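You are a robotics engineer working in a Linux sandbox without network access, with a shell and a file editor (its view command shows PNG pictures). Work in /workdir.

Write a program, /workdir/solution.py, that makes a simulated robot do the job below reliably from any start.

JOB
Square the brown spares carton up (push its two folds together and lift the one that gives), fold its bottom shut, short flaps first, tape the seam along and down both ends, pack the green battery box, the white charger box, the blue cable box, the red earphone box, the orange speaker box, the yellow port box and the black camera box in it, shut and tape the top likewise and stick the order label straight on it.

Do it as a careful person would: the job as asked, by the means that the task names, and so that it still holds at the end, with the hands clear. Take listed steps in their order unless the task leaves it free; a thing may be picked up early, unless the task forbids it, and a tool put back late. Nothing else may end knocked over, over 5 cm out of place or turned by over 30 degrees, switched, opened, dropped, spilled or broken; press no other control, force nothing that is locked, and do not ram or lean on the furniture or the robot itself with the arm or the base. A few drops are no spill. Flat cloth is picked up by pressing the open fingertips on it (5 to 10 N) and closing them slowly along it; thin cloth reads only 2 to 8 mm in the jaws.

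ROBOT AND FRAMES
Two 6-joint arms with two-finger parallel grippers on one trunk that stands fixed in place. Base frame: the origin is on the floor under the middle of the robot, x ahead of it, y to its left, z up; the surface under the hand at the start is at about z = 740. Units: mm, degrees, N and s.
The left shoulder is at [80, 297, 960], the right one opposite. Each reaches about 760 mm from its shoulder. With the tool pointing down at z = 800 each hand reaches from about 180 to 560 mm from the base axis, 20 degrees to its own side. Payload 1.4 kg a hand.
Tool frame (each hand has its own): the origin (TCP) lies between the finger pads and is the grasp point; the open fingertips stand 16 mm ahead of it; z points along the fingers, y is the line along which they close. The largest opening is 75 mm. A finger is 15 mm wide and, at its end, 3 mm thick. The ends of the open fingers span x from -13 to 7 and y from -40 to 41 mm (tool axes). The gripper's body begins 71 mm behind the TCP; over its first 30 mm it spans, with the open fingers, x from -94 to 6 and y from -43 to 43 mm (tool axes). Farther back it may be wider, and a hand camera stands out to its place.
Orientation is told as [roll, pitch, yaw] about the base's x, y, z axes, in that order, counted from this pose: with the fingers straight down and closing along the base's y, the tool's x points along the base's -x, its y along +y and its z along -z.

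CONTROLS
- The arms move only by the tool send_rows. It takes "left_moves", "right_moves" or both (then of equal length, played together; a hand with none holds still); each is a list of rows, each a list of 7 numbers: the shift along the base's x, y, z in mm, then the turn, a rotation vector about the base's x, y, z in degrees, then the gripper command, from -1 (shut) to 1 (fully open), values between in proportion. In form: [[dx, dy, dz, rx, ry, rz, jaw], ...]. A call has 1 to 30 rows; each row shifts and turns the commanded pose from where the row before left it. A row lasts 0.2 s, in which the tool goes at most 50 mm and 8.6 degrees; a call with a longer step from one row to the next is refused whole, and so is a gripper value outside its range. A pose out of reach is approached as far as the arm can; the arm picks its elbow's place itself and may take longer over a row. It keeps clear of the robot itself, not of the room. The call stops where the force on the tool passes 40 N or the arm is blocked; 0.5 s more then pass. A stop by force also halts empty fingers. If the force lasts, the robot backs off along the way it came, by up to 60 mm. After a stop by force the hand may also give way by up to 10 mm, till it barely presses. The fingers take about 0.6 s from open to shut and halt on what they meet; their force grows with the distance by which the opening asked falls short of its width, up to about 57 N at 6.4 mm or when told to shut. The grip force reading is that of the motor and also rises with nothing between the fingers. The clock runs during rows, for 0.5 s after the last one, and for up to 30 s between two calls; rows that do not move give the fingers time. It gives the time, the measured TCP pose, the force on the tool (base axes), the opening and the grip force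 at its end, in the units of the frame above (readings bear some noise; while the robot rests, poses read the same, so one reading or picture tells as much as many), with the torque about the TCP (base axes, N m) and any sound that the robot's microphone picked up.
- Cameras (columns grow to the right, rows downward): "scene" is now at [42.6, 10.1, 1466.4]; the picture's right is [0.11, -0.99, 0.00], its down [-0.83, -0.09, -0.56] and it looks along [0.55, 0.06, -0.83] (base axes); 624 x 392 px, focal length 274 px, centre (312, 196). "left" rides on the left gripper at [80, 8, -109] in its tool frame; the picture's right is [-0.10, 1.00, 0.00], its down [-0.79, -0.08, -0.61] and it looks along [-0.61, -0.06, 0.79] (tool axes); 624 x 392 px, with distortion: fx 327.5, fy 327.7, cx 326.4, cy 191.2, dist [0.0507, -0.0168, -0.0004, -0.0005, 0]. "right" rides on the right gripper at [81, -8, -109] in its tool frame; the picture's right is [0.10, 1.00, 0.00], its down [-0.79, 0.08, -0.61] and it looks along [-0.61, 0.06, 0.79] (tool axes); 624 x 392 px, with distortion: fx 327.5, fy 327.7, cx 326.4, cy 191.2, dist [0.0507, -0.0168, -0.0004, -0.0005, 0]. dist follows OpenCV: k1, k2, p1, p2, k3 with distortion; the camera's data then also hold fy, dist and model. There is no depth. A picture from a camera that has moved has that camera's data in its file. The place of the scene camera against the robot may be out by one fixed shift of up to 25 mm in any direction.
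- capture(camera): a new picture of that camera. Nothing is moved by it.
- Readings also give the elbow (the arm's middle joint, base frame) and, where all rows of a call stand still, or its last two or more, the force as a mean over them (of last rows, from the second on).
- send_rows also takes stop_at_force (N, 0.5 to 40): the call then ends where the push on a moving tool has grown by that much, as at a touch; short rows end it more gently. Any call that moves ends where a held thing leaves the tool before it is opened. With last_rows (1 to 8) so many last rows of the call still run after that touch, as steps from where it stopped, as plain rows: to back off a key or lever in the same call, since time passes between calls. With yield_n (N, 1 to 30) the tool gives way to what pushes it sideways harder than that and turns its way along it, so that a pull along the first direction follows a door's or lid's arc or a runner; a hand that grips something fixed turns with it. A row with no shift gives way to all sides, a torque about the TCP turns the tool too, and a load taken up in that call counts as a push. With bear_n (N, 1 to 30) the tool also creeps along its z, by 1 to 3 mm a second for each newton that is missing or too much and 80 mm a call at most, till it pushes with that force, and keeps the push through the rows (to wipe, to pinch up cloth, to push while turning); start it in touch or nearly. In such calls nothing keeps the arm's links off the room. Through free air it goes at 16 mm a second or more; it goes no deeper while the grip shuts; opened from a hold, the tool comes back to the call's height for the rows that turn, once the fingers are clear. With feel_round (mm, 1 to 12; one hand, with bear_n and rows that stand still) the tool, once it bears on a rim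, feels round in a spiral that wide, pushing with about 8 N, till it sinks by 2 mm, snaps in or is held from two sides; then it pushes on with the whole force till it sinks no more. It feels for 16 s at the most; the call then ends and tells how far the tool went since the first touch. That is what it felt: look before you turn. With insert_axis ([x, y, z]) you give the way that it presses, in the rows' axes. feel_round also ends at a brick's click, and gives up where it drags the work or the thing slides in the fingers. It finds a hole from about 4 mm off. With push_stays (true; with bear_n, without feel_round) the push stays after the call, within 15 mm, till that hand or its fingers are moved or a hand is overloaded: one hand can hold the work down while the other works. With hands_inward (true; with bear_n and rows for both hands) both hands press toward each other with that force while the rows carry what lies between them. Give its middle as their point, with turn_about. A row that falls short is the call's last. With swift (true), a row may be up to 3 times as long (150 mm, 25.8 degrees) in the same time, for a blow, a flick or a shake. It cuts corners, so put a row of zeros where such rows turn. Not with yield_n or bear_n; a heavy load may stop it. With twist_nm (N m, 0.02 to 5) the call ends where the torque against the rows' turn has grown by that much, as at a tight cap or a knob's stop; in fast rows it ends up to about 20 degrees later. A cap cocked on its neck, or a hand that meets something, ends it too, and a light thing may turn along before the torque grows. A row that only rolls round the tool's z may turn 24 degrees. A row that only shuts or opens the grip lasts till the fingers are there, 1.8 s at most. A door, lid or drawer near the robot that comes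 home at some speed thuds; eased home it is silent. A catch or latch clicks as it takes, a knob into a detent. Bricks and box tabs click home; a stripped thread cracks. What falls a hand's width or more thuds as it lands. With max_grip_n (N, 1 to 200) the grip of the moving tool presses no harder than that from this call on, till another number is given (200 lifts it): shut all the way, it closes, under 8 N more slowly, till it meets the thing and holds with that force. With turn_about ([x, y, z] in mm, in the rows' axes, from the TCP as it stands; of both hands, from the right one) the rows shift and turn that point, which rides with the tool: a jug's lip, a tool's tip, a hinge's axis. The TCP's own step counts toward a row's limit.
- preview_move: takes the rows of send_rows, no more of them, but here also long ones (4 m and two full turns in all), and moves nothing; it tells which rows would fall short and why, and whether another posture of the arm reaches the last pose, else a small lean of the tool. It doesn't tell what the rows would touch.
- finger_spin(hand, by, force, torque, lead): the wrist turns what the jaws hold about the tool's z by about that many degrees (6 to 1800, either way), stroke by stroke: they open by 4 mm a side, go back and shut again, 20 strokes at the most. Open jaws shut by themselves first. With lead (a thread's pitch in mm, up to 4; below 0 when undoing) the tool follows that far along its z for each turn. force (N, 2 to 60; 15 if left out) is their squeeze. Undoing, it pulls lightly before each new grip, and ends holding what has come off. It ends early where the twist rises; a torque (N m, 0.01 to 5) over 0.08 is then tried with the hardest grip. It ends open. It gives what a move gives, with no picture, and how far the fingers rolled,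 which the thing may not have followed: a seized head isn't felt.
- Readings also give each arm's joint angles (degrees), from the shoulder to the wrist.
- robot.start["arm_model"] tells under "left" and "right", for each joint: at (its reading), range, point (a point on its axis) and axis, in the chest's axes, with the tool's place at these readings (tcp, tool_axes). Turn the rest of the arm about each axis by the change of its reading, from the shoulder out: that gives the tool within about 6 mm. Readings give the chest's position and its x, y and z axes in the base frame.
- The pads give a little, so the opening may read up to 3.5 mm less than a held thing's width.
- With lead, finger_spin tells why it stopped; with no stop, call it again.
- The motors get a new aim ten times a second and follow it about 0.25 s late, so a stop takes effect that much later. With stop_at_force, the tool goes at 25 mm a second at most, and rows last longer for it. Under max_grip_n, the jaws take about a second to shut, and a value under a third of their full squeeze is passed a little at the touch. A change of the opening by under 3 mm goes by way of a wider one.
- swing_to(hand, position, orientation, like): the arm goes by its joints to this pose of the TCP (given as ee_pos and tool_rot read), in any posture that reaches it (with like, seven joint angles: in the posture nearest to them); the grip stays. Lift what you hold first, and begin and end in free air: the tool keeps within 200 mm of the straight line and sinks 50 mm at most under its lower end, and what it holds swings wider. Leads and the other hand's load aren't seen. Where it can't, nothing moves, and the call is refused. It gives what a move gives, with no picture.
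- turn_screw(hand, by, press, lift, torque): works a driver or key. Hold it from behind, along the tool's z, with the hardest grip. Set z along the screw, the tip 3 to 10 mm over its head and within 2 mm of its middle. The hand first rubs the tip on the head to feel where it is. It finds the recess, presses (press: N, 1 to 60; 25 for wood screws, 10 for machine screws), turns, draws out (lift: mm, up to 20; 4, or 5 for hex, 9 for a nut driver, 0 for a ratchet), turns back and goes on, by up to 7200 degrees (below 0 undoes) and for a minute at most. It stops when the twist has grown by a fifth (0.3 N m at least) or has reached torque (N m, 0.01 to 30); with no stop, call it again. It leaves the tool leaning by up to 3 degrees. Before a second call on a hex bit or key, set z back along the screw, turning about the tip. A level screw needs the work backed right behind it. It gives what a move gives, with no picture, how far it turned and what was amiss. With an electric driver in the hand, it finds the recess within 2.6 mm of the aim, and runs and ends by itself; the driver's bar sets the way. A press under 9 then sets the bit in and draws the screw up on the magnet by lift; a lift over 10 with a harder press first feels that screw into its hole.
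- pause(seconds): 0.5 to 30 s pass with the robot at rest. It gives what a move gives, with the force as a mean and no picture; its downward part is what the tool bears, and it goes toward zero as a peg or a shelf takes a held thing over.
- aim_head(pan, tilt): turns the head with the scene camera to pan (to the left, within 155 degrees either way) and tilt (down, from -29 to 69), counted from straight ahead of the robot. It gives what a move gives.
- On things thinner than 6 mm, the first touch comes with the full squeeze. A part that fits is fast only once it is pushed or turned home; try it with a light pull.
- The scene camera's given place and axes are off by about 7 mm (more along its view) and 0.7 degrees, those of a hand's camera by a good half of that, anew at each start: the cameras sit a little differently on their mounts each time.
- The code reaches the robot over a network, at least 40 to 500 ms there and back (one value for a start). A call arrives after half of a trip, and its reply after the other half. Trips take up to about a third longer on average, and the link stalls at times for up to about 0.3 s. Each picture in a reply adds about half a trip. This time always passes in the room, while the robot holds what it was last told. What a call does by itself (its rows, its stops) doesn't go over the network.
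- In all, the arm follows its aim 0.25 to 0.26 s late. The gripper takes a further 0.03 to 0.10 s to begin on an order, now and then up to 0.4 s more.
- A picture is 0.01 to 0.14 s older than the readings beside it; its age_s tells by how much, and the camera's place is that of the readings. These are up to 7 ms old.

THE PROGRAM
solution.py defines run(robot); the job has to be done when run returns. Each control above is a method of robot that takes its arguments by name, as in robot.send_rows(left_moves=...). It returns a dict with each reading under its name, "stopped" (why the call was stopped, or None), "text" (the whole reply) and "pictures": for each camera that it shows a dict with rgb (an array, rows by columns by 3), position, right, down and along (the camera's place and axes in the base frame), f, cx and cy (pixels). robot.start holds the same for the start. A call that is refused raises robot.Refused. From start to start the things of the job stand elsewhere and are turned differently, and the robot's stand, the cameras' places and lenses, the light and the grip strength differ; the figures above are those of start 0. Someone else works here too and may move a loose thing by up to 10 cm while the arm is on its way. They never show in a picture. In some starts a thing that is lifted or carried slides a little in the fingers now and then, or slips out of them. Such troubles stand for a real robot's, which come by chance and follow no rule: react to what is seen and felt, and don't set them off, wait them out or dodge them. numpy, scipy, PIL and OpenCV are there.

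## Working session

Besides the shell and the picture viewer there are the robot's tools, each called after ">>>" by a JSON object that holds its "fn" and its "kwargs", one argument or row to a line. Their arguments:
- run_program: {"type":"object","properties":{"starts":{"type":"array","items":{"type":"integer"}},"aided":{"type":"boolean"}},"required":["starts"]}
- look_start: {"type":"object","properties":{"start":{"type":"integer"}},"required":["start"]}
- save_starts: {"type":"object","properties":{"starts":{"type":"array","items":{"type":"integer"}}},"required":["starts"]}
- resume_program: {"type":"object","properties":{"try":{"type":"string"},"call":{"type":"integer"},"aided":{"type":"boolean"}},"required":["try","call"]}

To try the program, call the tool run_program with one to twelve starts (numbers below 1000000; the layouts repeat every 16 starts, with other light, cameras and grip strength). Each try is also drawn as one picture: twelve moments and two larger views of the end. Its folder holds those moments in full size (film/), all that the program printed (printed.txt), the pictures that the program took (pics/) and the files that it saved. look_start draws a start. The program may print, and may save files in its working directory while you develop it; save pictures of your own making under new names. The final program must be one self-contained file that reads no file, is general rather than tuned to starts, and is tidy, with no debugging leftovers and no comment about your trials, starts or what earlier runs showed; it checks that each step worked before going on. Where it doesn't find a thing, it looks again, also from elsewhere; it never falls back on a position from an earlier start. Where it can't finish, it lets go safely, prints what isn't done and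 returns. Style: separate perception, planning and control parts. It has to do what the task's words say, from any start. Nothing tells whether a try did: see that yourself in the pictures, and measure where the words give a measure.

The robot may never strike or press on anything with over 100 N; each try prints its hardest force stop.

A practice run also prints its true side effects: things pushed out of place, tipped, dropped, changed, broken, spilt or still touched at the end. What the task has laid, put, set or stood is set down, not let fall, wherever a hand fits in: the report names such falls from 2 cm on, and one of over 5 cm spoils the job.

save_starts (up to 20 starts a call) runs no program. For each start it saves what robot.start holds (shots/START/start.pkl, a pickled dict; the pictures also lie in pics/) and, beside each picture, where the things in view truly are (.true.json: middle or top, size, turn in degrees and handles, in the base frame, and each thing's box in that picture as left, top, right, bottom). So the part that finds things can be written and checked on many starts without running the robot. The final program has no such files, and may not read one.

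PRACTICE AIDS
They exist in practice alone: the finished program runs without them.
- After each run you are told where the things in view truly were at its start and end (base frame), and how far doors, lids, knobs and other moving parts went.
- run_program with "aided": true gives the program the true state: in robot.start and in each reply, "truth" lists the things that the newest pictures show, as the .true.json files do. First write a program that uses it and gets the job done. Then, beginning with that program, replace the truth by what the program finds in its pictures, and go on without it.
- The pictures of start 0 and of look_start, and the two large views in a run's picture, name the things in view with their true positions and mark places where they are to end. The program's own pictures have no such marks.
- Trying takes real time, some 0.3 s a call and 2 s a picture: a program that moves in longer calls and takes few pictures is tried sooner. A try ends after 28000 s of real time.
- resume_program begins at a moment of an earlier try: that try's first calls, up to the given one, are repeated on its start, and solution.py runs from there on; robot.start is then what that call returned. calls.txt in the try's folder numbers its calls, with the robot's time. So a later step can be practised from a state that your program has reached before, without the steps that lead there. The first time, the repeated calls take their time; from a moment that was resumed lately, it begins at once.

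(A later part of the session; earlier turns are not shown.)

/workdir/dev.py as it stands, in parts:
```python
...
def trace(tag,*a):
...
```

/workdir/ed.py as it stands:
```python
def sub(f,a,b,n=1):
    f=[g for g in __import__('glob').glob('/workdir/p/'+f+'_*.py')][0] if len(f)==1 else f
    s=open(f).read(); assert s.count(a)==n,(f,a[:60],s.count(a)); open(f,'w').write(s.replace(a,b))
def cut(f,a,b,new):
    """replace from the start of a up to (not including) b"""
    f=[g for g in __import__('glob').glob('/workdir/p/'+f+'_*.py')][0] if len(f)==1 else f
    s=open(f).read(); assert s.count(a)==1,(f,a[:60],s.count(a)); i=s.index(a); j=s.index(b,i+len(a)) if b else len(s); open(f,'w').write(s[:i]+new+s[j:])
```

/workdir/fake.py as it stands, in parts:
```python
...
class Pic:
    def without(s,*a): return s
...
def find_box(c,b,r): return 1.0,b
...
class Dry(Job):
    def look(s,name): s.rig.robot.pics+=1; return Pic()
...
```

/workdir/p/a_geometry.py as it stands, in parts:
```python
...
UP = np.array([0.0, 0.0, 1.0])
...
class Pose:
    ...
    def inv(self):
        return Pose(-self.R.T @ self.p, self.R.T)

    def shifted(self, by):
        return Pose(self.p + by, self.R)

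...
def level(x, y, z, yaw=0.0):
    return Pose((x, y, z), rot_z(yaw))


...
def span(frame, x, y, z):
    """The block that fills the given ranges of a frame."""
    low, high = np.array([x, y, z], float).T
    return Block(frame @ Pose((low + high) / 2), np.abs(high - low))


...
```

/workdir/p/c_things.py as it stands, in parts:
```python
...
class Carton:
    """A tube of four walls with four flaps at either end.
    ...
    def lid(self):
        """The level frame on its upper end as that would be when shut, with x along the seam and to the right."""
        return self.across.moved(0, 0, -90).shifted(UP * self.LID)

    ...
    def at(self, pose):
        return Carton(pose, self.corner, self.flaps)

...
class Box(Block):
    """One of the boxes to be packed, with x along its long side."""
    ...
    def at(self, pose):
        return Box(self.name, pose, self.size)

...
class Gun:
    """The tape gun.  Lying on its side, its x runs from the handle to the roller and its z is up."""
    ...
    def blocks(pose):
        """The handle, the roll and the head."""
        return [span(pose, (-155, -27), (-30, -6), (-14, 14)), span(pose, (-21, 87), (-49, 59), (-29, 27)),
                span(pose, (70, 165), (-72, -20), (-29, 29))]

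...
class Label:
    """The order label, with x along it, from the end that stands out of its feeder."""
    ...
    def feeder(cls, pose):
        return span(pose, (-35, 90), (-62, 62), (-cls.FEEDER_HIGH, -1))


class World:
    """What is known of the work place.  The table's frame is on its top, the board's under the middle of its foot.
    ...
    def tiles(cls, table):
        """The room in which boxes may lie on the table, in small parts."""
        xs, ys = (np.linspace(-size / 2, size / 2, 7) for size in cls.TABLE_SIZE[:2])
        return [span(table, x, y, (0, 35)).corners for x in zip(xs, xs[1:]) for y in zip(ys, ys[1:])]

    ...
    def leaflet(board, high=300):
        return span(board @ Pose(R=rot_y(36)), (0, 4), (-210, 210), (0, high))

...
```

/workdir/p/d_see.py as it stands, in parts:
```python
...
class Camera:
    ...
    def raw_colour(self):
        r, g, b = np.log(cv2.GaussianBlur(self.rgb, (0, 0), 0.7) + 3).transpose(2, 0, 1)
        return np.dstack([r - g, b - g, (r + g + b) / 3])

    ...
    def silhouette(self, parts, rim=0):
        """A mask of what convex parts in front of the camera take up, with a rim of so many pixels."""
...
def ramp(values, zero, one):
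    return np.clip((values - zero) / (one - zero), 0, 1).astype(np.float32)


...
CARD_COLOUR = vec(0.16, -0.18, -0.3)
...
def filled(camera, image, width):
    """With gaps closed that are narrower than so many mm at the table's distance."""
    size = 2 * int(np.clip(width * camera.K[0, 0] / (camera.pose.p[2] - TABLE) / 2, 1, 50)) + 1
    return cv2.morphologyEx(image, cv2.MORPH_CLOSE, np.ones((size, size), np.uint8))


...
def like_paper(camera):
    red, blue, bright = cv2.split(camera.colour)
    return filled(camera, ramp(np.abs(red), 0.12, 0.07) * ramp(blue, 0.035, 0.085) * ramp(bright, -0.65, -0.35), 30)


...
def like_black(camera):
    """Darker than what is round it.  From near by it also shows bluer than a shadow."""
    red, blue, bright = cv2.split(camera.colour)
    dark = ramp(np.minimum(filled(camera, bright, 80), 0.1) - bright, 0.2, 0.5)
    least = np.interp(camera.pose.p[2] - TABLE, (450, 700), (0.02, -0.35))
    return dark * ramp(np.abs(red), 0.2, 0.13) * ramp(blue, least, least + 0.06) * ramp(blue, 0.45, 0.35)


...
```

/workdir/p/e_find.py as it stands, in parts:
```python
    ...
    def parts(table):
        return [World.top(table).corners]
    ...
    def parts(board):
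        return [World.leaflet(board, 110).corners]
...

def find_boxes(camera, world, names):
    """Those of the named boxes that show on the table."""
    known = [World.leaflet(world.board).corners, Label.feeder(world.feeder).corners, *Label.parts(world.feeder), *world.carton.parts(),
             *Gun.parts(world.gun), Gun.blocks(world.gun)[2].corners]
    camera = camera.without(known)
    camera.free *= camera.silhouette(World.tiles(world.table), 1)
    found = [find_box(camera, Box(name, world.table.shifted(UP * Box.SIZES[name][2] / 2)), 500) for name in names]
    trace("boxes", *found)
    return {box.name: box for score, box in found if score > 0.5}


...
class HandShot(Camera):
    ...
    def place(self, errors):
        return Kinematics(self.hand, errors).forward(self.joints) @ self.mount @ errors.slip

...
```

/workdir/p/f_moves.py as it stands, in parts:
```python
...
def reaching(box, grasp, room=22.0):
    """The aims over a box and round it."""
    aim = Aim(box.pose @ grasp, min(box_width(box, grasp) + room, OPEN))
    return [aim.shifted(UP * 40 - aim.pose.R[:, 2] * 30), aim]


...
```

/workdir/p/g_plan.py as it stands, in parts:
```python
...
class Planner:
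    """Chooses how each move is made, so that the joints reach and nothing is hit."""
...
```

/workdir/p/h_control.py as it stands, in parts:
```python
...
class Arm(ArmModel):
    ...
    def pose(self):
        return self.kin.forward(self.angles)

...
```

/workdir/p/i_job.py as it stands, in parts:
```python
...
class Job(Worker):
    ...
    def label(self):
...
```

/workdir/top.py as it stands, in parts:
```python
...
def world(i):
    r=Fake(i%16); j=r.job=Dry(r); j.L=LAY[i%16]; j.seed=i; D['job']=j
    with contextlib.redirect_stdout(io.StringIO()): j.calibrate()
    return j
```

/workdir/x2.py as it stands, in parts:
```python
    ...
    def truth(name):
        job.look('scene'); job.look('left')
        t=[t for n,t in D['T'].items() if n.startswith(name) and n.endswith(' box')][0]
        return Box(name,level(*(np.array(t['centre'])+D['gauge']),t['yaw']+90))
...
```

```bash
cd /workdir && sed -n 1,340p p/i_job.py
```

```text
# ======================================================================================================
# The job
# ======================================================================================================

class Worker:
    """The robot's plain skills: getting about, looking, and taking things up and putting them down."""

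    HEAD_AIMS = ((-5, 58), (15, 55), (-25, 55))
    BOX_GRIP, FULL_GRIP = 30, 200

    def __init__(self, robot):
        self.rig, self.world = Rig(robot), World()
        self.arms = self.rig.arms
        self.planner = Planner(self.world, self.arms)
        self.tints, self.scene_slip = {}, Pose()
        self.taken_from = {}

    # ---- getting about

    def travel(self, rest=0, **goals):
        """Bring hands to aims through free air: together if they can, or else in the order given."""
        balls = {hand: arm.balls(arm.wanted, arm.width) for hand, arm in self.arms.items()}
        paths = {}
        for hand, goal in goals.items():
            arm = self.arms[hand]
            if max(arm.aim.pose.gap(goal.pose)) > 0.5 or arm.aim.jaw != goal.jaw:
                paths[hand] = self.planner.route(hand, arm.wanted, goal, max(arm.width, goal.jaw), balls[OTHER[hand]])
                balls[hand] = arm.balls(paths[hand][-1], goal.jaw)
        for group in [paths] if len(paths) == 2 and self.planner.apart(paths) else [{hand: paths[hand]} for hand in paths]:
            self.rig.follow(group, {hand: goal.jaw for hand, goal in goals.items()}, rest)

    def go_alone(self, hand, goal):
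        """Bring one hand to a halt at an aim, with the other at rest."""
        self.travel(3, **{OTHER[hand]: resting(OTHER[hand]), hand: goal})

    def rest(self):
        self.travel(3, **{hand: resting(hand) for hand in HANDS})

    def withdraw(self):
        """Come to rest from wherever a step broke off."""
        for _ in range(3):
            try:
                return self.draw_back()
            except Failed as trouble:
                print(f"While drawing back, {trouble}.")
        raise Failed("the hands cannot be drawn back")

    def draw_back(self):
        """Ease off, get clear, lay down what is held where it came from, and rest."""
        for hand, arm in self.arms.items():
            if arm.load.blocks and arm.width < 5:
                arm.load = Load()
            if not arm.load.blocks and arm.aim.jaw < arm.width - 1:
                self.rig.jaws(hand, min(arm.width + 12, OPEN))
        self.rig.move(**{hand: Aim(arm.pose, arm.aim.jaw) for hand, arm in self.arms.items()})
        self.rig.move(speed=70, **{hand: self.planner.retreat(hand, arm.aim) for hand, arm in self.arms.items()})
        for hand in sorted(HANDS, key=lambda hand: len(self.arms[hand].load.blocks)):
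            self.rig.anchor(hand)
            if self.arms[hand].load.blocks:
                self.put(hand, self.taken_from[hand])
            self.travel(3, **{hand: resting(hand)})

    # ---- looking

    def look(self, name):
        picture = self.rig.picture(name)
        if name in self.arms:
            arm = self.arms[name]
            camera = HandShot(picture, name, arm.mount, arm.lead, arm.width)
            camera.pose = camera.place(arm.errors)
        else:
            camera = Camera(picture)
            camera.pose = camera.pose @ self.scene_slip
        camera.tint = self.tints.get(name, camera.tint)
        return camera.without([part for hand, arm in self.arms.items() if hand != name for part in arm.kin.parts(arm.angles, arm.width)], 7)

    def look_from_rest(self):
        self.rest()
        return [self.look(name) for name in ("scene", *HANDS)]

    def look_closely(self, hand, target, distance):
        self.go_alone(hand, self.planner.view(hand, target, distance))
        return self.look(hand)

    def look_round(self, hands=HANDS):
        """Pictures of the table, one by one as they are needed: by the head, and then from over each part of it."""
        self.rest()
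        yield self.look("scene")
        for hand in hands:
            for x, y in ((-170, 330), (50, 330), (30, 60), (-200, 60)):
                yield self.look_closely(hand, self.world.table((x, y * SIDE[hand], 0)), 420)

    def calibrate(self):
        """Find the flat carton and the table, and by them the errors of the arms and the cameras."""
        world = self.world
        self.rest()
        self.scene_slip = Pose()
        for pan, tilt in self.HEAD_AIMS:
            self.rig.aim_head(pan, tilt)
            scene = self.look("scene")
            scene.tint = self.tints["scene"] = table_tint(scene)
            ground = find_flat_carton(scene)
            if ground is not None:
                break
        else:
            raise Failed("the flat carton is not to be seen")
        scene.tint = self.tints["scene"] = tint_round(scene, ground)
        world.carton, world.table = Carton.lying(ground, Carton.FLAT), find_table(scene, ground)
        world.board = find_board(scene, world.table)
        shots = {hand: [] for hand in HANDS}
        for hand in HANDS:
            for view in self.planner.calibration_views(hand):
                self.go_alone(hand, view)
                shots[hand].append(self.look(hand))
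            self.tints[hand] = card_tint(shots[hand], ground)
            for shot in shots[hand]:
                shot.tint = self.tints[hand]
        calibration = Calibration(scene, shots, ground, world.table)
        trace("calibration", [len(s) for s in shots.values()], calibration.quality, calibration)
        if calibration.quality < 0.75:
            raise Failed("the pictures of the carton do not agree")
        ground, world.table, place, errors = calibration.unpack(calibration.x)
        world.carton, self.scene_slip = Carton.lying(ground, Carton.FLAT), calibration.first[2].inv() @ place
        for hand, arm in self.arms.items():
            arm.correct(errors[hand])

    def seek(self, what, find, hands=HANDS):
        """What find makes of the first picture round the table in which it finds anything."""
        for camera in self.look_round(hands):
            found = find(camera)
            if found:
                return found
        raise Failed(f"{what} is not to be seen")

    def seek_gun(self):
        near = self.world.table @ Pose((-100, -250, Gun.LYING))
        self.world.gun = self.seek("the tape gun", lambda camera: find_gun(
            [camera.without(self.world.carton.parts())], near, 260, range(-40, 131, 8)), HANDS[::-1])

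    def seek_label(self):
        near, leaflet = self.world.table @ level(100, -300, Label.FEEDER_HIGH, -40), World.leaflet(self.world.board).corners
        self.world.feeder = self.seek("the label", lambda camera: find_label(camera.without([leaflet]), near, 160, range(-60, 61, 5)), ["right"])

    def seek_boxes(self, names):
        def find(camera):
            self.world.boxes.update(find_boxes(camera, self.world, [name for name in names if name not in self.world.boxes]))
            return all(name in self.world.boxes for name in names)
        self.seek("a box", find)

    def box(self, name):
        """A box on the table, which is looked for if its place is not known."""
        if name not in self.world.boxes:
            self.seek_boxes([name])
        return self.world.boxes[name]

    def see_box(self, hand, expected, reach):
        """Note where a hand's camera shows a box that is expected before it.  Returns the box, or None."""
        score, box = find_box(self.look(hand), expected, reach)
        trace("box", (score, box))
        self.world.boxes[box.name] = box
        if score < 0.45:
            del self.world.boxes[box.name]
        return self.world.boxes.get(box.name)

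    def see_carton(self, *guesses):
        """Find the carton, which is much like one of the guesses.  Returns the pictures."""
        cameras, guesses = self.look_from_rest(), list(guesses or [self.world.carton])
        wider = guesses + [Carton(guess.pose.moved(0, 0, turn), corner, guess.flaps).on_table()
                           for guess in guesses for turn, corner in ((0, 70), (0, 50), (55, guess.corner), (-55, guess.corner))]
        for first, tried, reach in ((0, guesses, 120), (0, wider, 200), (1, wider, 200), (2, wider, 200)):
            carton = find_carton(cameras[first:] + cameras[:first], tried, reach)
            if carton is not None:
                self.world.carton = carton
                return cameras
        raise Failed("the carton is not to be seen as it should be")

    def check_carton(self):
        """Make sure that the carton is still where it was last seen."""
        carton = find_carton([self.look("scene")], [self.world.carton], 120)
        if carton is not None and np.linalg.norm(carton.pose.p - self.world.carton.pose.p) > 15:
            raise Failed("the carton has moved")

    # ---- taking and putting

    def take(self, hand, way, width, load, grip):
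        """Go down a way, grip a thing of that width at its end, and lift it."""
        self.rig.move(speed=70, rest=1, **{hand: way})
        if abs(self.rig.jaws(hand, 0.0, grip) - width) > 8:
            self.rig.jaws(hand, way[-1].jaw)
            raise Failed(f"the {hand} hand has missed its grasp")
        trace("took", hand, width)
        self.arms[hand].load, self.taken_from[hand] = load, way
        self.rig.move(speed=90, **{hand: [way[-1].shifted(UP * 15).opened(0), way[0].opened(0)]})

    def put(self, hand, way):
        """Carry what is held to the start of a way, set it down at its end, and come back open."""
        shut = [aim.opened(0) for aim in way]
        self.travel(**{hand: shut[0]})
        self.rig.move(speed=100, **{hand: shut[1:-1] + [shut[-1].shifted(UP * 10)]})
        self.rig.move(speed=25, **{hand: shut[-1].shifted(-UP)})
        trace("put", hand)
        self.arms[hand].load = Load()
        self.rig.move(rest=3, **{hand: [shut[-1], shut[-1], way[-1]]})
        self.rig.move(speed=100, **{hand: way[-2::-1]})

    def take_box(self, name, plan):
        """Take up a box as plan(box) tells.  Returns that plan, or None if there is none."""
        for _ in range(4):
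            planned = self.box(name)
            chosen = plan(planned)
            if chosen is None:
                return None
            hand, grasp, *_ = chosen
            self.go_alone(hand, reaching(planned, grasp)[0])
            box = self.see_box(hand, planned, 30)
            if box and max(box.pose.gap(planned.pose)) < 15:
                del self.world.boxes[name]
                self.take(hand, reaching(box, grasp), box_width(box, grasp), box_load(box, grasp), self.BOX_GRIP)
                return chosen
        raise Failed(f"the {name} box is never where it was seen")

    def take_gun(self, grasp):
        """Take up the gun with the right hand."""
        self.travel(3, right=reaching_gun(self.world.gun, grasp)[0])
        cameras = [self.look(name).without(self.world.carton.parts()) for name in ("scene", "right")]
        gun = find_gun(cameras, self.world.gun, 20, (-4, 0, 4))
        moved = gun is None or max(gun.gap(self.world.gun)) > 15
        self.world.gun = None
        if moved:
            raise Failed("the gun has moved")
        self.take("right", reaching_gun(gun, grasp), Gun.HANDLE, gun_load(grasp), self.FULL_GRIP)

    def put_gun(self, grasp, place):
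        self.put("right", reaching_gun(place, grasp))
        self.world.gun = place


class Job(Worker):
    """The steps of the job.  Each one checks its outcome, and can be begun again if it fails."""

    TRIES = 4

    def __init__(self, robot):
        super().__init__(robot)
        self.work = self.gun_home = self.gun_parking = None

    def steps(self):
        def closing(end):
            return [(f"fold the short flaps of the {end}", self.fold_short), (f"turn the {end}'s seam to the gun", self.turn_seam),
                    ("lay the tape gun ready", lambda: self.move_gun(self.gun_parking)), (f"shut and tape the {end}", self.tape)]
        return [("calibrate the arms and cameras", self.calibrate), ("find the things", self.survey), ("clear the place of work", self.clear),
                ("square the carton up", self.square), ("stand the carton bottom up", partial(self.stand, -1)), *closing("bottom"),
                ("stand the carton upright", partial(self.stand, 1)),
                *[(f"pack the {name} box", partial(self.pack, name)) for name in Planner.STOWAGE], *closing("top"),
                ("stick the label on", self.label), ("put the tape gun back", lambda: self.move_gun(self.gun_home))]

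    def run(self):
        steps = self.steps()
        for index, (name, step) in enumerate(steps):
            if trace("step", self, index, name): continue
            try:
                self.attempt(step)
            except Failed as trouble:
                print(f"Stopped, as {trouble}. Not done: {'; '.join(name for name, _ in steps[index:])}.")
                return
        print("The order is packed, taped and labelled.")

    def attempt(self, step):
        for done in range(self.TRIES):
            try:
                if done and self.work is not None:
                    self.take_stock()
                return step()
            except Failed as trouble:
                trace("failed", trouble)
                self.withdraw()
                if done + 1 == self.TRIES:
                    raise

    def take_stock(self):
        """See where the carton and the gun have got to.  Long flaps that are not taped spring up."""
        carton = self.world.carton
        sprung = [carton.folded(90, 90, angle, angle) for angle in (25, 52) if carton.stands and carton.flaps[carton.upper][0] > 60]
        self.see_carton(carton, *sprung)
        self.seek_gun()

    # ---- getting ready

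    def survey(self):
        self.rest()
        self.world.board = find_board(self.look("scene"), self.world.table)
        self.seek_gun()
        self.seek_label()
        self.seek_boxes(Box.SIZES)
        self.work, self.gun_home = self.planner.work_place(), self.world.gun
        self.gun_parking = self.planner.gun_parking(self.work)

    def zones(self):
        """The room on the table that has to stay clear of boxes."""
        zones = Planner.work_zones(self.work) + [Block(self.planner.open_carton().pose, (265, 200, 200))]
        zones += [Block(block.pose, block.size + 20) for block in Gun.blocks(self.gun_parking)]
        return zones + Planner.squaring_zones(self.planner.flat_place(), self.work)

    def clear(self):
        """Move each box that would be in the way, or could not be reached once the carton stands."""
        for box in sorted(self.world.boxes.values(), key=lambda box: box.pose.p[0]):
            self.attempt(partial(self.clear_away, box.name))

    def clear_away(self, name):
        zones = self.zones()
        for _ in range(4):
            box, later = self.box(name), self.planner.foreseen(name, self.gun_parking)
            if Solids(zones).clearance(box.balls) > 0 and later.within_reach(box) or not self.shift(box, zones, later):
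                return

    def shift(self, box, zones, later):
        """Put a box in a better place, or draw it nearer.  Returns whether there was any way to."""
        trace("shifting", box)
        chosen = self.take_box(box.name, lambda box: self.planner.restaging(box, zones, later))
        if chosen:
            hand, _, place, way = chosen
            self.put(hand, way)
        else:
            chosen = self.planner.slide(self.box(box.name))
            trace("slide", chosen and chosen[::2])
            if chosen is None:
                return False
            hand, on_top, place = chosen
            box = self.box(box.name)
            self.go_alone(hand, on_top(box.top, 0, 45))
            seen = self.see_box(hand, box, 30)
            if seen and np.linalg.norm(seen.top - box.top) < 15:
                self.slide(hand, on_top, seen.top, place.top)
        self.rig.pause(0.5)
        self.see_box(hand, place, 120)
        return True

    def slide(self, hand, on_top, start, end):
        """Draw a thing over the table with the fingertips."""
        self.rig.move(speed=40, **{hand: [on_top(start, 0, 10), on_top(start, 1), on_top(start, 4), on_top(start, 4)]})
```

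```bash
cd /workdir && sed -n 341,680p p/i_job.py
```

```text
        self.rig.move(speed=40, rest=1, **{hand: on_top(end, 4).pushing(2 * unit(end - start) - 4 * UP)})
        trace("slid", hand)
        self.rig.move(speed=70, **{hand: [on_top(end), on_top(end, 0, 45)]})

    # ---- squaring and turning the carton

    def make_room(self):
        """Draw the flat carton away from the gun, if it lies too close to it."""
        for _ in range(3):
            place = self.planner.flat_place()
            if self.world.carton.corner > 12 or place.gap(self.world.carton.ground)[0] < 1:
                return
            on_top, start, end = self.planner.carton_slide(place)
            self.go_alone("left", on_top(start, 0, 45))
            self.slide("left", on_top, start, end)
            self.see_carton()

    def square(self):
        self.make_room()
        carton = self.world.carton
        (first, last, brace, cage), rating = self.planner.squaring(carton.ground)
        trace("squaring", brace.args, cage.args, carton.ground.inv()(first.p), rating)
        if rating < -3:
            raise Failed("the hands have no room at the carton's folds")
        if carton.corner < 60:
            self.push_folds(first, last, brace, cage)
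            begin, top = 95, 135
        else:
            last, begin, top = first, carton.corner - 5, 142
            self.go_alone("right", cage(last, begin, 0, 0, 0, 45))
            self.rig.move(right=cage(last, begin))
        # The card springs back, so it is bent well past square and held there.
        self.rig.move(speed=60, right=[cage(last, corner, np.interp(corner, (95, 125), (3, 0)), np.interp(corner, (100, 140), (8, 4)))
                                       for corner in np.linspace(begin, top, 5)])
        trace("overbent", "right")
        self.rig.pause(20)
        self.rig.move(speed=60, right=[cage(last, top - back, 0, max(3 - back / 12, 0)) for back in range(10, 51, 10)]
                      + [cage(last, top - 50, 0, 0, 30, 50)])
        self.world.carton = Carton.lying(last @ first.inv() @ carton.ground, 90)
        self.see_carton(*[Carton.lying(self.world.carton.ground, corner) for corner in (90, 65, 35, Carton.FLAT)])
        if abs(self.world.carton.corner - 92) > 9:
            raise Failed("the carton does not stay square")

    def push_folds(self, first, last, brace, cage):
        """Push the flat carton's folds together, and lift the one that gives until the walls stand."""
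        def squeeze(*states, ground=first, high=0.0, rest=0):
            self.rig.move(speed=50, turn=20, rest=rest, left=[brace(ground, max(corner, begin), force, 0, high) for corner, force in states],
                          right=[cage(ground, max(corner, begin), force) for corner, force in states])
            trace("squeezed", *HANDS)
        begin = self.world.carton.corner
        self.travel(2, left=brace(first, begin, 0, 8, 50), right=cage(first, begin, 0, 0, 12, 60))
        self.check_carton()
        self.rig.move(speed=80, left=brace(first, begin, 0, 7, 12), right=cage(first, begin, 0, 0, 12, 10))
        self.rig.move(speed=30, left=brace(first, begin, 0, 3), right=cage(first, begin, 0, 0, 12))
        trace("down", *HANDS)
        squeeze((2, 3), (2, 3), (2, 6), (2, 6), rest=1)
        for hardest in (24, 27, 30):
            breaking = [(6, 10), (12, 12), (12, 16), (12, 20), *[(12, hardest)] * 7]
            squeeze(*[state for state in breaking + list(RISING) if state[0] >= min(begin, 50)])
            held_apart = (self.arms["left"].miss - self.arms["right"].miss) @ first.R[:, 1]
            if held_apart < -50 or max(np.linalg.norm(arm.miss) for arm in self.arms.values()) > 70:
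                raise Failed("the fingers have slipped off the carton's folds")
            if held_apart < 20:
                break
        else:
            raise Failed("the carton's fold does not give")
        squeeze((60, 5))
        squeeze((60, 5), high=20)
        squeeze((70, 4), (80, 4), (95, 3.5), ground=last, high=20)
        held = cage(last, 95, 3, 8)
        self.rig.move(left=[self.arms["left"].aim, brace(last, 95, 0, 25, 40), brace(last, 95, 0, 130, 150)], right=held)

    def stand(self, up):
        """Turn the carton over between the fingertips until its top points up (1) or down (-1)."""
        for _ in range(6):
            carton = self.world.carton
            standing = carton.pose.R[2, 2] * up > 0.5
            sheared = standing and up < 0 and abs(carton.corner - 90) > 6
            if standing and not carton.askew and not sheared:
                return
            goal = self.planner.open_carton().pose if up > 0 and carton.pose.R[2, 2] > -0.5 else self.work
            frames, hold, pinches = self.planner.turning(goal.p, standing)
            self.carry(frames, pinches, 10 if hold is TO_SQUARE else 7)
            held = frames[0][0].inv() @ carton.pose
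            guesses = [carton.at(frames[-1][0] @ Pose(R=rot_y(more)) @ held).on_table() for more in (0, -90, 90)]
            self.world.carton = guesses[0]
            self.see_carton(*guesses[:2 if carton.flaps.max() < 60 else 3])
        raise Failed("the carton does not come to stand as it should")

    def carry(self, frames, pinches, force):
        """Pinch the carton by its short walls and take it through frames."""
        def ways(*states):
            return {hand: [pinch(*state) for state in states] for hand, pinch in pinches.items()}
        first, last = frames[0], frames[-1]
        self.travel(2, **{hand: way[0] for hand, way in ways((*first, 0, 35)).items()})
        self.check_carton()
        self.rig.move(speed=35, **ways((*first, 0, 8), (*first, 0, 2), (*first, 2), (*first, 4), (*first, force), (*first, force)))
        trace("pinched", *HANDS)
        if (self.arms["right"].miss - self.arms["left"].miss) @ first[0].R[:, 1] > 30:
            raise Failed("the fingers have missed the carton's walls")
        self.rig.move(speed=80, turn=20, **ways(*[(*frame, force) for frame in frames]))
        trace("carried", *HANDS)
        self.rig.move(speed=45, **ways((*last, 2), (*last, 0, 4), (*last, 0, 35)))

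    # ---- shutting and taping an end

    def fold_short(self):
        """Fold the short flaps in, well past shut, and hold them there so that they come to rest shut."""
        lid = self.world.carton.lid
        folds = self.planner.short_folds(lid)

        def ways(states):
            return {hand: [fold(lid, *state) for state in states] for hand, fold in folds.items()}
        self.travel(2, **{hand: way[0] for hand, way in ways(SHORT_FOLD).items()})
        self.check_carton()
        self.rig.move(speed=65, **ways(SHORT_FOLD))
        trace("overbent", *HANDS)
        self.rig.pause(12)
        self.rig.move(speed=100, **ways(SHORT_RELEASE))
        standing, self.world.carton = self.world.carton, self.world.carton.folded(90, 90, 0, 0)
        self.see_carton(self.world.carton, standing)
        if self.world.carton.flaps[standing.upper][:2].min() < 60:
            raise Failed("the short flaps do not stay down")

    def turn_seam(self):
        """Draw the carton by a long flap to where the gun can be run over it."""
        for _ in range(3):
            carton = self.world.carton
            goal = Pose((*self.work.p[:2], carton.lid.p[2]), self.work.R)
            far, turn = carton.lid.gap(goal)
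            if far < 25 and turn < 7:
                return
            lids = [carton.lid.toward(goal, share) for share in np.linspace(0, 1, 5)]
            grip = self.planner.flap_grip(lids)
            self.go_alone("left", grip(lids[0], 45, 50))
            self.rig.move(speed=80, left=grip(lids[0], 0, 50))
            if self.rig.jaws("left", 0.0, self.FULL_GRIP) > 0.7:
                trace("flap", "left")
                self.rig.move(speed=60, turn=20, rest=1, left=[grip(lid) for lid in lids])
                self.world.carton = carton.at(goal @ carton.lid.inv() @ carton.pose)
            self.rig.jaws("left", 50)
            self.rig.move(left=self.arms["left"].aim.shifted(UP * 50))
            self.see_carton(self.world.carton, carton)
        raise Failed("the carton does not follow its flap")

    def move_gun(self, place):
        for _ in range(3):
            far, turn = self.world.gun.gap(place)
            if far < 20 and turn < 8:
                return
            grasp, _ = self.planner.carry_grasp([self.world.gun, place])
            self.take_gun(grasp)
            self.put_gun(grasp, place)
            self.seek_gun()
        raise Failed("the gun does not come to lie in its place")

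    def fold_long(self, lid):
        """Fold both long flaps down, and leave the left hand holding them."""
        folds, begin = self.planner.long_folds(lid), np.clip(self.world.carton.flaps[self.world.carton.upper][2:].min() - 5, 0, 75)
        self.travel(2, **{hand: fold(lid, 0, 0, 40) for hand, fold in folds.items()})
        self.check_carton()
        self.rig.move(speed=60, **{hand: [fold(lid, begin / 2, 0, 20), fold(lid, begin, 0, 8)] for hand, fold in folds.items()})
        forces = dict.fromkeys(HANDS, 4.0)
        for angle in [angle for angle in (8, 20, 35, 50, 65, 80, 90, 90, 90) if angle > begin]:
            self.rig.move(speed=50, **{hand: fold(lid, angle, forces[hand], 4) for hand, fold in folds.items()})
            trace("long", angle, *HANDS)
            if angle == 90 and max(arm.miss[2] for arm in self.arms.values()) < 10:
                break
            forces = {hand: np.clip(forces[hand] + 0.8 * arm.lacking(unit(arm.aim.push)), 2, 10) for hand, arm in self.arms.items()}
        else:
            raise Failed("the long flaps do not go down")
        self.world.carton = self.world.carton.folded(90, 90, 90, 90)
        straddle = partial(straddling, folds["left"].args[-1], lid)
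        self.rig.move(speed=40, rest=2, left=[straddle(*state) for state in STRADDLE])
        off = self.arms["right"].aim.pushing((0, 0, 0))
        self.rig.move(speed=80, right=[off, off.shifted(lid.R @ (0, -60, 40))])
        trace("held", "left")

    def tape(self):
        lid = self.world.carton.lid
        grasp, _ = self.planner.tape_grasp(lid, [self.world.gun])
        steady = self.planner.steady(lid)

        def stroke(states):
            return [taping(grasp, lid, *state) for state in states]
        self.fold_long(lid)
        self.take_gun(grasp)
        self.tape_far_end(lid, stroke)
        self.tape_seam(lid, stroke, steady)
        self.travel(left=resting("left"))
        self.put_gun(grasp, self.gun_parking)
        self.check_tape()

    def check_tape(self):
        cameras, lid = self.see_carton(), self.world.carton.lid
        end = Carton.LONG / 2 + Carton.CARD
        self.go_alone("right", self.planner.view_from("right", lid((end, 0, -25)), 300, lid.R[:, 0], 53))
        lines = ((cameras, (-115, 0, 0), (115, 0, 0)), (cameras[:2], (-end, 0, -8), (-end, 0, -34)),
                 ([self.look("right")], (end, 0, -10), (end, 0, -34)))
        shares = [max(tape_share(camera, lid, *line) for camera in seen_by) for seen_by, *line in lines]
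        trace("taped", shares)
        if min(shares) < 0.85:
            raise Failed("the tape does not cover the seam and both ends")

    def tape_far_end(self, lid, stroke):
        """Stick the tape to the far wall, against the left hand's hold, and roll it up and over the edge."""
        hold, right = self.arms["left"].aim, self.arms["right"]

        def holding(*pushes):
            return [hold.pushing(hold.push + lid.R[:, 0] * push) for push in pushes]
        self.travel(right=stroke(TAPE_APPROACH)[0])
        self.rig.move(speed=60, right=stroke(TAPE_APPROACH))
        trace("stroke", lid, "near")
        self.rig.listen()
        self.rig.move(speed=35, rest=2, right=stroke(TAPE_STICK), left=holding(0, 1, 2, 3))
        trace("stroke", lid, "stuck")
        at_wall = right.point
        self.rig.move(speed=35, right=stroke(TAPE_UP[:1]))
        heard = self.rig.listen()
        if "rip" not in heard + self.roll(35, right=stroke(TAPE_UP[1:]), left=holding(3, 2, 1, 0)):
            raise Failed("the tape has not taken on the carton")
        trace("stroke", lid, "up")
        # Pressed down, the roller would catch on the flaps' ends; but the tape tears if it is drawn far without pressure.
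        for along, high, lean in TAPE_OVER:
            self.roll(35, right=stroke([(along, high, lean)]))
            trace("stroke", lid, "over")
            if (at_wall - right.point) @ lid.R[:, 0] > 24:
                break
        else:
            raise Failed("the gun does not get over the carton's edge")
        for landing in ([(along, 10, lean, 0, -push) for push in (0, 1, 3, 6, 7)], TAPE_BACK):
            if "rip" in self.roll(35, right=stroke([*landing, *TAPE_ON])):
                return
            trace("stroke", lid, "dry")
        raise Failed("the tape has not taken on the flaps")

    def tape_seam(self, lid, stroke, steady):
        """With the flaps held by the tape, take the left hand aside, roll along the seam and down the near wall, and cut."""
        hold = self.arms["left"].aim
        aside = [hold.pushing(-UP * 3), hold.shifted(lid.R @ (-5, 0, 12)), hold.shifted(lid.R @ (-20, 80, 20)),
                 steady().shifted(lid.R @ (-40, 40, 25)), steady().shifted(UP * 12)]
        trace("stroke", lid, "on")
        self.rig.move(speed=100, left=aside)
        self.rig.move(speed=40, left=[steady(2), steady(6), steady(10)])
        self.roll(60, right=stroke(TAPE_ALONG))
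        trace("stroke", lid, "along")
        self.roll(30, right=stroke(TAPE_ROUND), left=[steady(14, -push) for push in (0, 0, 0, 0, 1, 2, 3)])
        trace("stroke", lid, "round")
        self.rig.move(speed=35, right=stroke(TAPE_DOWN))
        trace("stroke", lid, "down")
        self.rig.listen()
        for aim in stroke(TAPE_CUT):
            self.rig.move(turn=15, right=aim)
            if "snap" in self.rig.listen():
                break
        trace("stroke", lid, "cut")
        self.rig.move(speed=50, right=stroke(TAPE_LEAVE), left=steady(14))
        self.rig.move(speed=80, left=[steady(), *aside[:2:-1]])

    def roll(self, speed, **ways):
        """A move during which the tape has to stay whole.  Returns what is heard."""
        self.rig.move(speed=speed, **ways)
        heard = self.rig.listen()
        if "snap" in heard:
            raise Failed("the tape has torn")
        return heard

    # ---- packing and labelling

    def pack(self, name):
        if name not in self.world.boxes and self.see_packed("left", name):
            return
        for _ in range(4):
            chosen = self.take_box(name, self.planner.packing)
            if chosen or not self.shift(self.box(name), [], self.planner):
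                break
        if chosen is None:
            raise Failed(f"the {name} box cannot be taken as it lies")
        hand, _, place, way = chosen
        self.check_carton()
        self.put(hand, way)
        if not self.see_packed(hand, name, place):
            raise Failed(f"the {name} box is not in the carton")

    def see_packed(self, hand, name, place=None):
        """Look into the carton for a box, which may have been put in a place there.  Returns whether it is in."""
        lid = self.world.carton.lid
        expected = place or Box(name, lid.shifted(-UP * 80))
        self.go_alone(hand, self.planner.view_from(hand, expected.pose.p, 370, unit(lid.p + UP * 250 - expected.pose.p), 0))
        box = find_packed(self.look(hand), lid, expected)
        if box:
            box = place if place and np.linalg.norm(place.pose.p - box.pose.p) < 12 else box
            self.world.packed[name] = box.at(lid.inv() @ box.pose)
        return box is not None

    def label(self):
        label = find_label(self.look_closely("right", self.world.feeder.p, 300), self.world.feeder, 110, range(-30, 31, 3))
        if label is None:
            raise Failed("the label is not on its feeder")
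        self.world.feeder = label
        place, hold, dab = self.planner.label_moves(self.world.carton.lid)

        def way(frame, states):
            return [hold(frame, *state) for state in states]
        self.travel(right=way(label, LABEL_APPROACH)[0])
        self.rig.move(speed=80, right=way(label, LABEL_APPROACH[:2]))
        self.rig.move(speed=30, rest=1, right=way(label, LABEL_APPROACH[2:]))
        trace("round label", "right")
        self.rig.move(rest=3, right=way(label, LABEL_LIFT[:1]))
        self.rig.move(speed=80, right=way(label, LABEL_LIFT))
        self.travel(2, right=way(place, LABEL_LAY)[0], left=dab(45, 60, 60))
        self.check_carton()
        self.rig.move(speed=40, right=way(place, LABEL_LAY))
        self.rig.move(speed=50, rest=2, left=[dab(42, 0, 22), dab(42, 0, 1), dab(42, 0, 0, 5)])
        leaving = way(place, LABEL_LEAVE)
        self.rig.move(speed=40, rest=3, right=[leaving[0].opened(0), leaving[0]])
        self.rig.move(speed=30, right=leaving)
        self.travel(right=resting("right"))
        last = (42, 0)
        for spot in LABEL_DABS:
            self.rig.move(speed=70, rest=1, left=[dab(*last), dab(*last, 12), dab(*spot, 12), dab(*spot), dab(*spot, 0, 5)])
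            last = spot
        self.rig.move(speed=70, left=[dab(*last), dab(*last, 60)])
        stuck = find_label(self.see_carton()[0], place, 40, range(-30, 31, 3))
        if stuck is None or abs(wrap(stuck.yaw - self.world.carton.lid.yaw, 180)) > 8:
            raise Failed("the label does not lie straight on the carton")


def run(robot):
    Job(robot).run()
```

```bash
cd /workdir && cat fake.py && cat sv.py && cat ed.py
```

```text
# dry run with a kinematic fake robot and perfect perception: fake.py layouts [grep pattern]
import sys,io,re,contextlib
exec(open('/workdir/plib.py').read())
FIRST=0;LAST=99;SNAP={};SKIP=();LIMIT=1e5
exec(open('/workdir/dev.py').read())
LAY=pickle.load(open('/workdir/layouts.pkl','rb'))
class Fake:
    Refused=RuntimeError
    def __init__(s,i): s.start=shot(i); s.t=0; s.job=None; s.grip={h:0 for h in HANDS}; s.w={h:75 for h in HANDS}; s.pics=0
    def reply(s):
        r=dict(stopped=None,text='',heard='rip'); D['n']+=1; D['time']=s.t
        for h,a in s.job.arms.items():
            q=a.wanted+slack(a.wanted,a.lead); P=a.nominal.forward(q)
            r.update({h+'_joint angles':np.insert(q,2,0),h+'_ee_pos':P.p,h+'_tool_rot':Rotation.from_matrix(P.R@TOOL_DOWN).as_euler('xyz',degrees=True),h+'_gripper_width':max(s.w[h],s.grip[h])})
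        return r
    def send_rows(s,**k):
        for h in HANDS:
            if h+'_moves' in k: n=len(k[h+'_moves']); s.w[h]=(k[h+'_moves'][-1][6]+1)*37.5
        s.t+=n*.2+.8; return s.reply()
    def pause(s,seconds): s.t+=seconds; return s.reply()
class Pic:
    def without(s,*a): return s
def find_carton(c,g,r): return g[0]
def find_box(c,b,r): return 1.0,b
def find_packed(c,l,b): return b
def find_gun(c,g,*a): return g
def find_label(c,l,*a): return l
def tape_share(*a): return 1.0
def find_board(c,t): return D['job'].world.board
_play=Rig.play
def play(self,tracks,**o):
    worst=(99,);lim=(99,)
    for k in range(0,len(list(tracks.values())[0]),2):
        B={}
        for h,a in self.arms.items():
            aim=tracks[h][k] if h in tracks else a.aim; q=a.kin.inverse(aim.pose)
            if q is None: return _play(self,tracks,**o)
            q=q+a.give(q,aim); B[h]=a.kin.balls(q,aim.jaw)
            if h in tracks: lim=min(lim,(a.kin.margin(q),h,fmt(q)),(Solids(World().room()).clearance(B[h]),h,'body'))
        worst=min(worst,(between(*B.values()),k))
    if worst[0]<12: say('WARN arms %.0f'%worst[0])
    if lim[0]<0: say('WARN limit %.0f %s %s'%lim)
    _play(self,tracks,**o)
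Rig.play=play
class Dry(Job):
    def look(s,name): s.rig.robot.pics+=1; return Pic()
    def calibrate(s):
        L=s.L; T=L['T']; W=s.world; c=T['carton']; s.rest()
        R=np.random.default_rng(s.seed); k=float(s.seed>=16); g=np.r_[R.normal(size=2)*7*k,0]
        n=lambda P,d,a:P.shifted(g).moved(*R.normal(size=3)*(d,d,a)*k)
        for a in s.arms.values(): a.correct(Errors(R.normal(size=15)*Errors.SPREAD*.85*k))
        W.carton=Carton.lying(n(level(*c['centre'][:2],740,c['yaw']+90),1,.3),2.2); W.table=n(level(*L['table']),3,.3); W.board=n(level(*L['board']),5,1)
        for h in HANDS:
            V=s.planner.calibration_views(h); trace('views',len(V))
            for v in V: s.go_alone(h,v)
        W.gun=n(level(*W.table.p+(-125,-270,29)-g,4),4,2); l=T['order label']; W.feeder=n(level(*l['centre'],l['yaw']+90),3,1)
        W.boxes={m.split()[0]:Box(m.split()[0],n(level(*t['centre'],t['yaw']+90),3,2)) for m,t in T.items() if m.split()[0] in Box.SIZES and m.endswith('box')}
    seek_gun=seek_label=lambda s:s.rest()
    def seek_boxes(s,n): list(s.look_round())
    def take(s,hand,way,width,*a): s.rig.robot.grip[hand]=width; Job.take(s,hand,way,width,*a)
    def put(s,hand,way): Job.put(s,hand,way); s.rig.robot.grip[hand]=1
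    def slide(s,h,m,a,b):
        Job.slide(s,h,m,a,b)
        if abs(a[2]-752)<.1: s.world.carton=s.world.carton.at(s.world.carton.pose.shifted(b-a))
    def attempt(s,step): step()
def dry(i):
    r=Fake(i%16); r.grip['left']=1; j=r.job=Dry(r); j.L=LAY[i%16]; j.seed=i; D['n']=0; t=time.process_time(); o=io.StringIO()
    with contextlib.redirect_stdout(o):
        try: j.run()
        except Exception: print('CRASH',traceback.format_exc().replace('\n','\nCRASH'))
    return o.getvalue()+'END %d: %ds %d calls %d pics cpu %d\n'%(i,r.t,D['n'],r.pics,time.process_time()-t)
if __name__=='__main__':
    from multiprocessing import Pool
    I=range(16) if sys.argv[1]=='all' else range(*map(int,sys.argv[1].split(':'))) if ':' in sys.argv[1] else [int(i) for i in sys.argv[1].split(',')]
    for i,o in zip(I,Pool(2).imap(dry,I)):
        open('/tmp/dry%d.txt'%i,'w').write(o); step=''
        out=[]
        for l in o.split('\n'):
            if '== ' in l: step=l.split('== ')[1].split()[0]; continue
            if re.search('CRASH|Stopped|'+(sys.argv[2] if len(sys.argv)>2 else 'CRASH'),l): out.append(step+':'+re.sub(r'^#\d+ \d+s ','',l.split('Not done')[0]).replace('(?)','')[:200])
        if out: print('%d(%d)'%(i,i%16),' | '.join(out))
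import sys
from off import *
def unpack(d):
    c=object.__new__(Camera); c.__dict__.update(d); c.rgb=np.float32(c.rgb); c.free=np.float32(c.free); c.pose=thaw(d['pose']); return c
def survey(i,c):
    T=c.truth; c.tint=t0=table_tint(c); g=find_flat_carton(c)
    if g is None: return print(i,'no carton')
    c.tint=tint_round(c,g); w=World(); w.carton=Carton.lying(g,2.2); w.table=find_table(c,g); w.board=find_board(c,w.table)
    off=g.p-T['carton']['centre'] if T else np.zeros(3); off[2]=0
    def err(P,n,per,dy): 
        if P is None: return 'NONE'
        if n not in T: return '?' if T else ''
        e=P.p-off-T[n]['centre']; a=wrap(P.yaw-T[n]['yaw']-dy,per)
        return '' if np.hypot(*e[:2])<18 and abs(a)<14 else '%d,%d/%d'%(*e[:2],a)
    w.gun=find_gun([c.without(w.carton.parts())],w.table@Pose((-100,-250,Gun.LYING)),260,range(-40,131,8))
    w.feeder=find_label(c.without([World.leaflet(w.board).corners]),w.table@level(100,-300,75,-40),160,range(-60,61,5))
    out={'gun':err(w.gun,'red tape gun',360,0),'label':err(w.feeder,'order label',180,90)}
    if w.gun is not None and w.feeder is not None:
        B=find_boxes(c,w,Box.SIZES)
        for n in Box.SIZES:
            k=[k for k in T if k.startswith(n) and k.endswith('box')]
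            vis=k and sample(c.free,c.project(np.array([[T[k[0]]['centre']]],float)))[0,0]>0.5
            out[n]=err(B[n].pose,k[0] if k else '',180,90) if n in B else 'NONE' if vis else 'hid'
    print(i,'dt',(100*(c.tint-t0)).round(),'t-g',(w.table.p-w.gun.p)[:2].round() if w.gun else '','bd',w.table.inv()(w.board.p)[:2].round(),' '.join(k+':'+v for k,v in out.items() if v),flush=True)
    return w
def cached(pat='*'):
    for f in sorted(glob.glob('cache/%s.pkl'%pat)): yield f[6:-4],pickle.load(open(f,'rb'))
if __name__=='__main__':
    for k,o in cached(sys.argv[2] if len(sys.argv)>2 else '*'):
        if sys.argv[1]=='scene':
            for d in o['scene']: survey(k,unpack(d))
        else:
            line=[]
            for n,name,d in o['box']:
                c=unpack(d); t=[t for q,t in c.truth.items() if q.startswith(name) and q.endswith('box')]
                if not t: continue
                P=level(*(t[0]['centre']+o['gauge']),t[0]['yaw']+90); s,b=find_box(c,Box(name,P.moved(6,-5,10)),30)
                e=b.pose.p-P.p; a=wrap(b.pose.yaw-P.yaw,180)
                line.append('%d:%s %.2f %d,%d/%d'%(n,name[:3],s,*e[:2],a) if s<.6 or np.hypot(*e[:2])>7 or abs(a)>5 else '.')
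            if line: print(k,' '.join(line),flush=True)
    if sys.argv[1]=='box':
        for k,o in cached(sys.argv[2] if len(sys.argv)>2 else '*'):
            line=[]; order=list(Planner.STOWAGE)
            for n,name,d,lid in o.get('packed',[]):
                lid=thaw(lid); r=[]
                for m in Box.SIZES:
                    c=unpack(d); t=[t for q,t in c.truth.items() if q.startswith(m) and q.endswith('box')]
                    inside=t and np.abs(lid.inv()(t[0]['centre']+o['gauge'])[:2]/(120,85)).max()<1
                    if m==name and inside or order.index(m)>=order.index(name) and not inside:
                        got=[]; plib.trace=lambda *a:got.append(a[1]); find_packed(c,lid,Box(m,level(*lid.p[:2],t[0]['centre'][2] if inside else lid.p[2]-80,lid.yaw))); s,b=got[0]
                        if inside: r.append('%s %.2f/%d'%(m[:3],s,np.hypot(*(b.pose.p-o['gauge']-t[0]['centre'])[:2])))
                        elif s>.2: r.append('(FALSE %s %.2f)'%(m[:3],s))
                line+=r
            if line: print(k,' '.join(line))
def sub(f,a,b,n=1):
    f=[g for g in __import__('glob').glob('/workdir/p/'+f+'_*.py')][0] if len(f)==1 else f
    s=open(f).read(); assert s.count(a)==n,(f,a[:60],s.count(a)); open(f,'w').write(s.replace(a,b))
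def cut(f,a,b,new):
    """replace from the start of a up to (not including) b"""
    f=[g for g in __import__('glob').glob('/workdir/p/'+f+'_*.py')][0] if len(f)==1 else f
    s=open(f).read(); assert s.count(a)==1,(f,a[:60],s.count(a)); i=s.index(a); j=s.index(b,i+len(a)) if b else len(s); open(f,'w').write(s[:i]+new+s[j:])
```

```bash
cd /workdir && cat > e1.py <<'E'
from ed import *
sub('d','ramp(np.abs(red), 0.2, 0.13) * ramp(blue, least','ramp(np.abs(red + 0.04), 0.14, 0.09) * ramp(blue, least')
sub('d','''    return filled(camera, ramp(np.abs(red), 0.12, 0.07) * ramp(blue, 0.035, 0.085) * ramp(bright, -0.65, -0.35), 30)''',
'''    bluish = ramp(np.abs(red), 0.12, 0.07) * ramp(blue, 0.035, 0.085) * ramp(blue, 0.34, 0.26)
    return filled(camera, bluish * ramp(bright, -0.65, -0.35), 30)''')
cut('e','def find_boxes(','def tape_share','''def find_boxes(camera, world, names, mistaken=()):
    """Those of the named boxes that show on the table, other than where boxes were mistakenly seen before."""
    known = [World.leaflet(world.board), Label.feeder(world.feeder), Gun.blocks(world.gun)[2], *world.boxes.values()]
    camera = camera.without([block.corners for block in known] + Label.parts(world.feeder) + world.carton.parts() + Gun.parts(world.gun))
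    camera.free *= camera.silhouette(World.tiles(world.table), 1)
    found = {}
    for name in sorted(names, key=lambda name: name in ("white", "black")):
        taken = [box.corners for box in [*found.values(), *[box for box in mistaken if box.name == name]]]
        score, box = find_box(camera.without(taken), Box(name, world.table.shifted(UP * Box.SIZES[name][2] / 2)), 500)
        trace("boxes", (score, box))
        if score > 0.5:
            found[name] = box
    return found


def find_packed(camera, lid, box, others):
    """A box that lies anywhere on its level in the open carton, whose walls tint the light.  Returns a score and the box in its place."""
    inside = span(lid, (-Carton.LONG / 2, Carton.LONG / 2), (-Carton.WIDE / 2, Carton.WIDE / 2), (-Carton.HIGH, -40))
    camera.free *= camera.silhouette([inside.corners])
    camera.tint = np.median(camera.raw_colour[camera.free > 0], axis=0) - CARD_COLOUR
    return find_box(camera.without([lid(other.corners) for other in others]), box, 200)


''')
cut('i','''        box = find_packed(self.look(hand), lid, expected)''','''    def label(self)''','''        beside = [box for box in self.world.packed.values() if not place or box.name != Planner.STOWAGE[name][1]]
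        score, box = find_packed(self.look(hand), lid, expected, beside)
        trace("packed", (score, box), lid.inv()(box.pose.p))
        in_place = place is not None and np.linalg.norm(place.pose.p - box.pose.p) < 12
        if score > (0.4 if in_place else 0.5):
            self.world.packed[name] = box.at(lid.inv() @ (place if in_place else box).pose)
        return name in self.world.packed

''')
sub('f','aim.shifted(UP * 40 - aim.pose.R[:, 2] * 30)','aim.shifted(UP * 15 - aim.pose.R[:, 2] * 55)')
sub('fake.py','def find_packed(c,l,b): return b','def find_packed(c,l,b,o): return 1.0,b')
sub('sv.py',"got=[]; plib.trace=lambda *a:got.append(a[1]); find_packed(c,lid,Box(m,level(*lid.p[:2],t[0]['centre'][2] if inside else lid.p[2]-80,lid.yaw))); s,b=got[0]",
"oth=[Box(q.split()[0],lid.inv()@level(*(u['centre']+o['gauge']),u['yaw']+90)) for q,u in c.truth.items() if q.endswith('box') and q.split()[0] in order[:order.index(name)+(m!=name)] and (m!=name or q.split()[0]!=Planner.STOWAGE[m][1])]; s,b=find_packed(c,lid,Box(m,level(*lid.p[:2],t[0]['centre'][2] if inside else lid.p[2]-80,lid.yaw)),oth)")
E
PYTHONPATH=. python3 e1.py; export OMP_NUM_THREADS=1; (timeout 500 python3 sv.py scene > /tmp/sc.txt 2>&1 &  timeout 500 python3 sv.py box > /tmp/bx.txt 2>&1; wait); sed 's/dt .*\] bd \[[^]]*\]//' /tmp/sc.txt | grep ':' | tr '\n' ';' ; echo; grep -v '^[0-9_]* [. ]*$' /tmp/bx.txt
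```

```text
36_6  black:-74,-909/73;47_30  orange:-6,-3/76 black:-201,-851/1;47_32  yellow:7,7/-64;47_33  label:13,-16/0 yellow:7,-7/-80;51_35  gun:61,-18/125 label:NONE;51_39  gun:? orange:-2,-5/80 black:-1,-4/74;
36_12 . . . . 60:whi 0.81 4,-5/0 72:whi 0.81 5,-6/0 .
51_34 . . . . 211:gre 0.60 4,5/0 . . . . . . . . . . . . . . . . . . . . . . . . . . . . . .
51_36 . . . . . . 258:blu 0.83 -7,-2/0 . . . . . .
51_42 . . 202:gre 0.49 0,0/0 . . . . . . 271:whi 0.48 1,5/1 . . . . . .
51_36 gre 0.88/2 (FALSE whi 0.41) (FALSE red 0.21) (FALSE whi 0.51) (FALSE red 0.21) blu 0.85/3 (FALSE ora 0.20) (FALSE ora 0.23) yel 0.82/1 (FALSE whi 0.22) red 0.82/2 whi 0.65/2 (FALSE ora 0.26) bla 0.32/4 bla 0.55/5 ora 0.65/2
51_38 gre 0.91/4 (FALSE whi 0.35) (FALSE red 0.21) (FALSE whi 0.27) blu 0.87/4 (FALSE whi 0.30) (FALSE ora 0.24) yel 0.69/5 (FALSE whi 0.26) red 0.77/4 whi 0.62/3
51_42 gre 0.90/3 (FALSE whi 0.32) (FALSE red 0.21) (FALSE whi 0.21) blu 0.85/4 (FALSE whi 0.33) (FALSE ora 0.24) yel 0.75/3 (FALSE whi 0.39) red 0.74/2 whi 0.63/2 (FALSE ora 0.22) bla 0.57/9 ora 0.64/8
```

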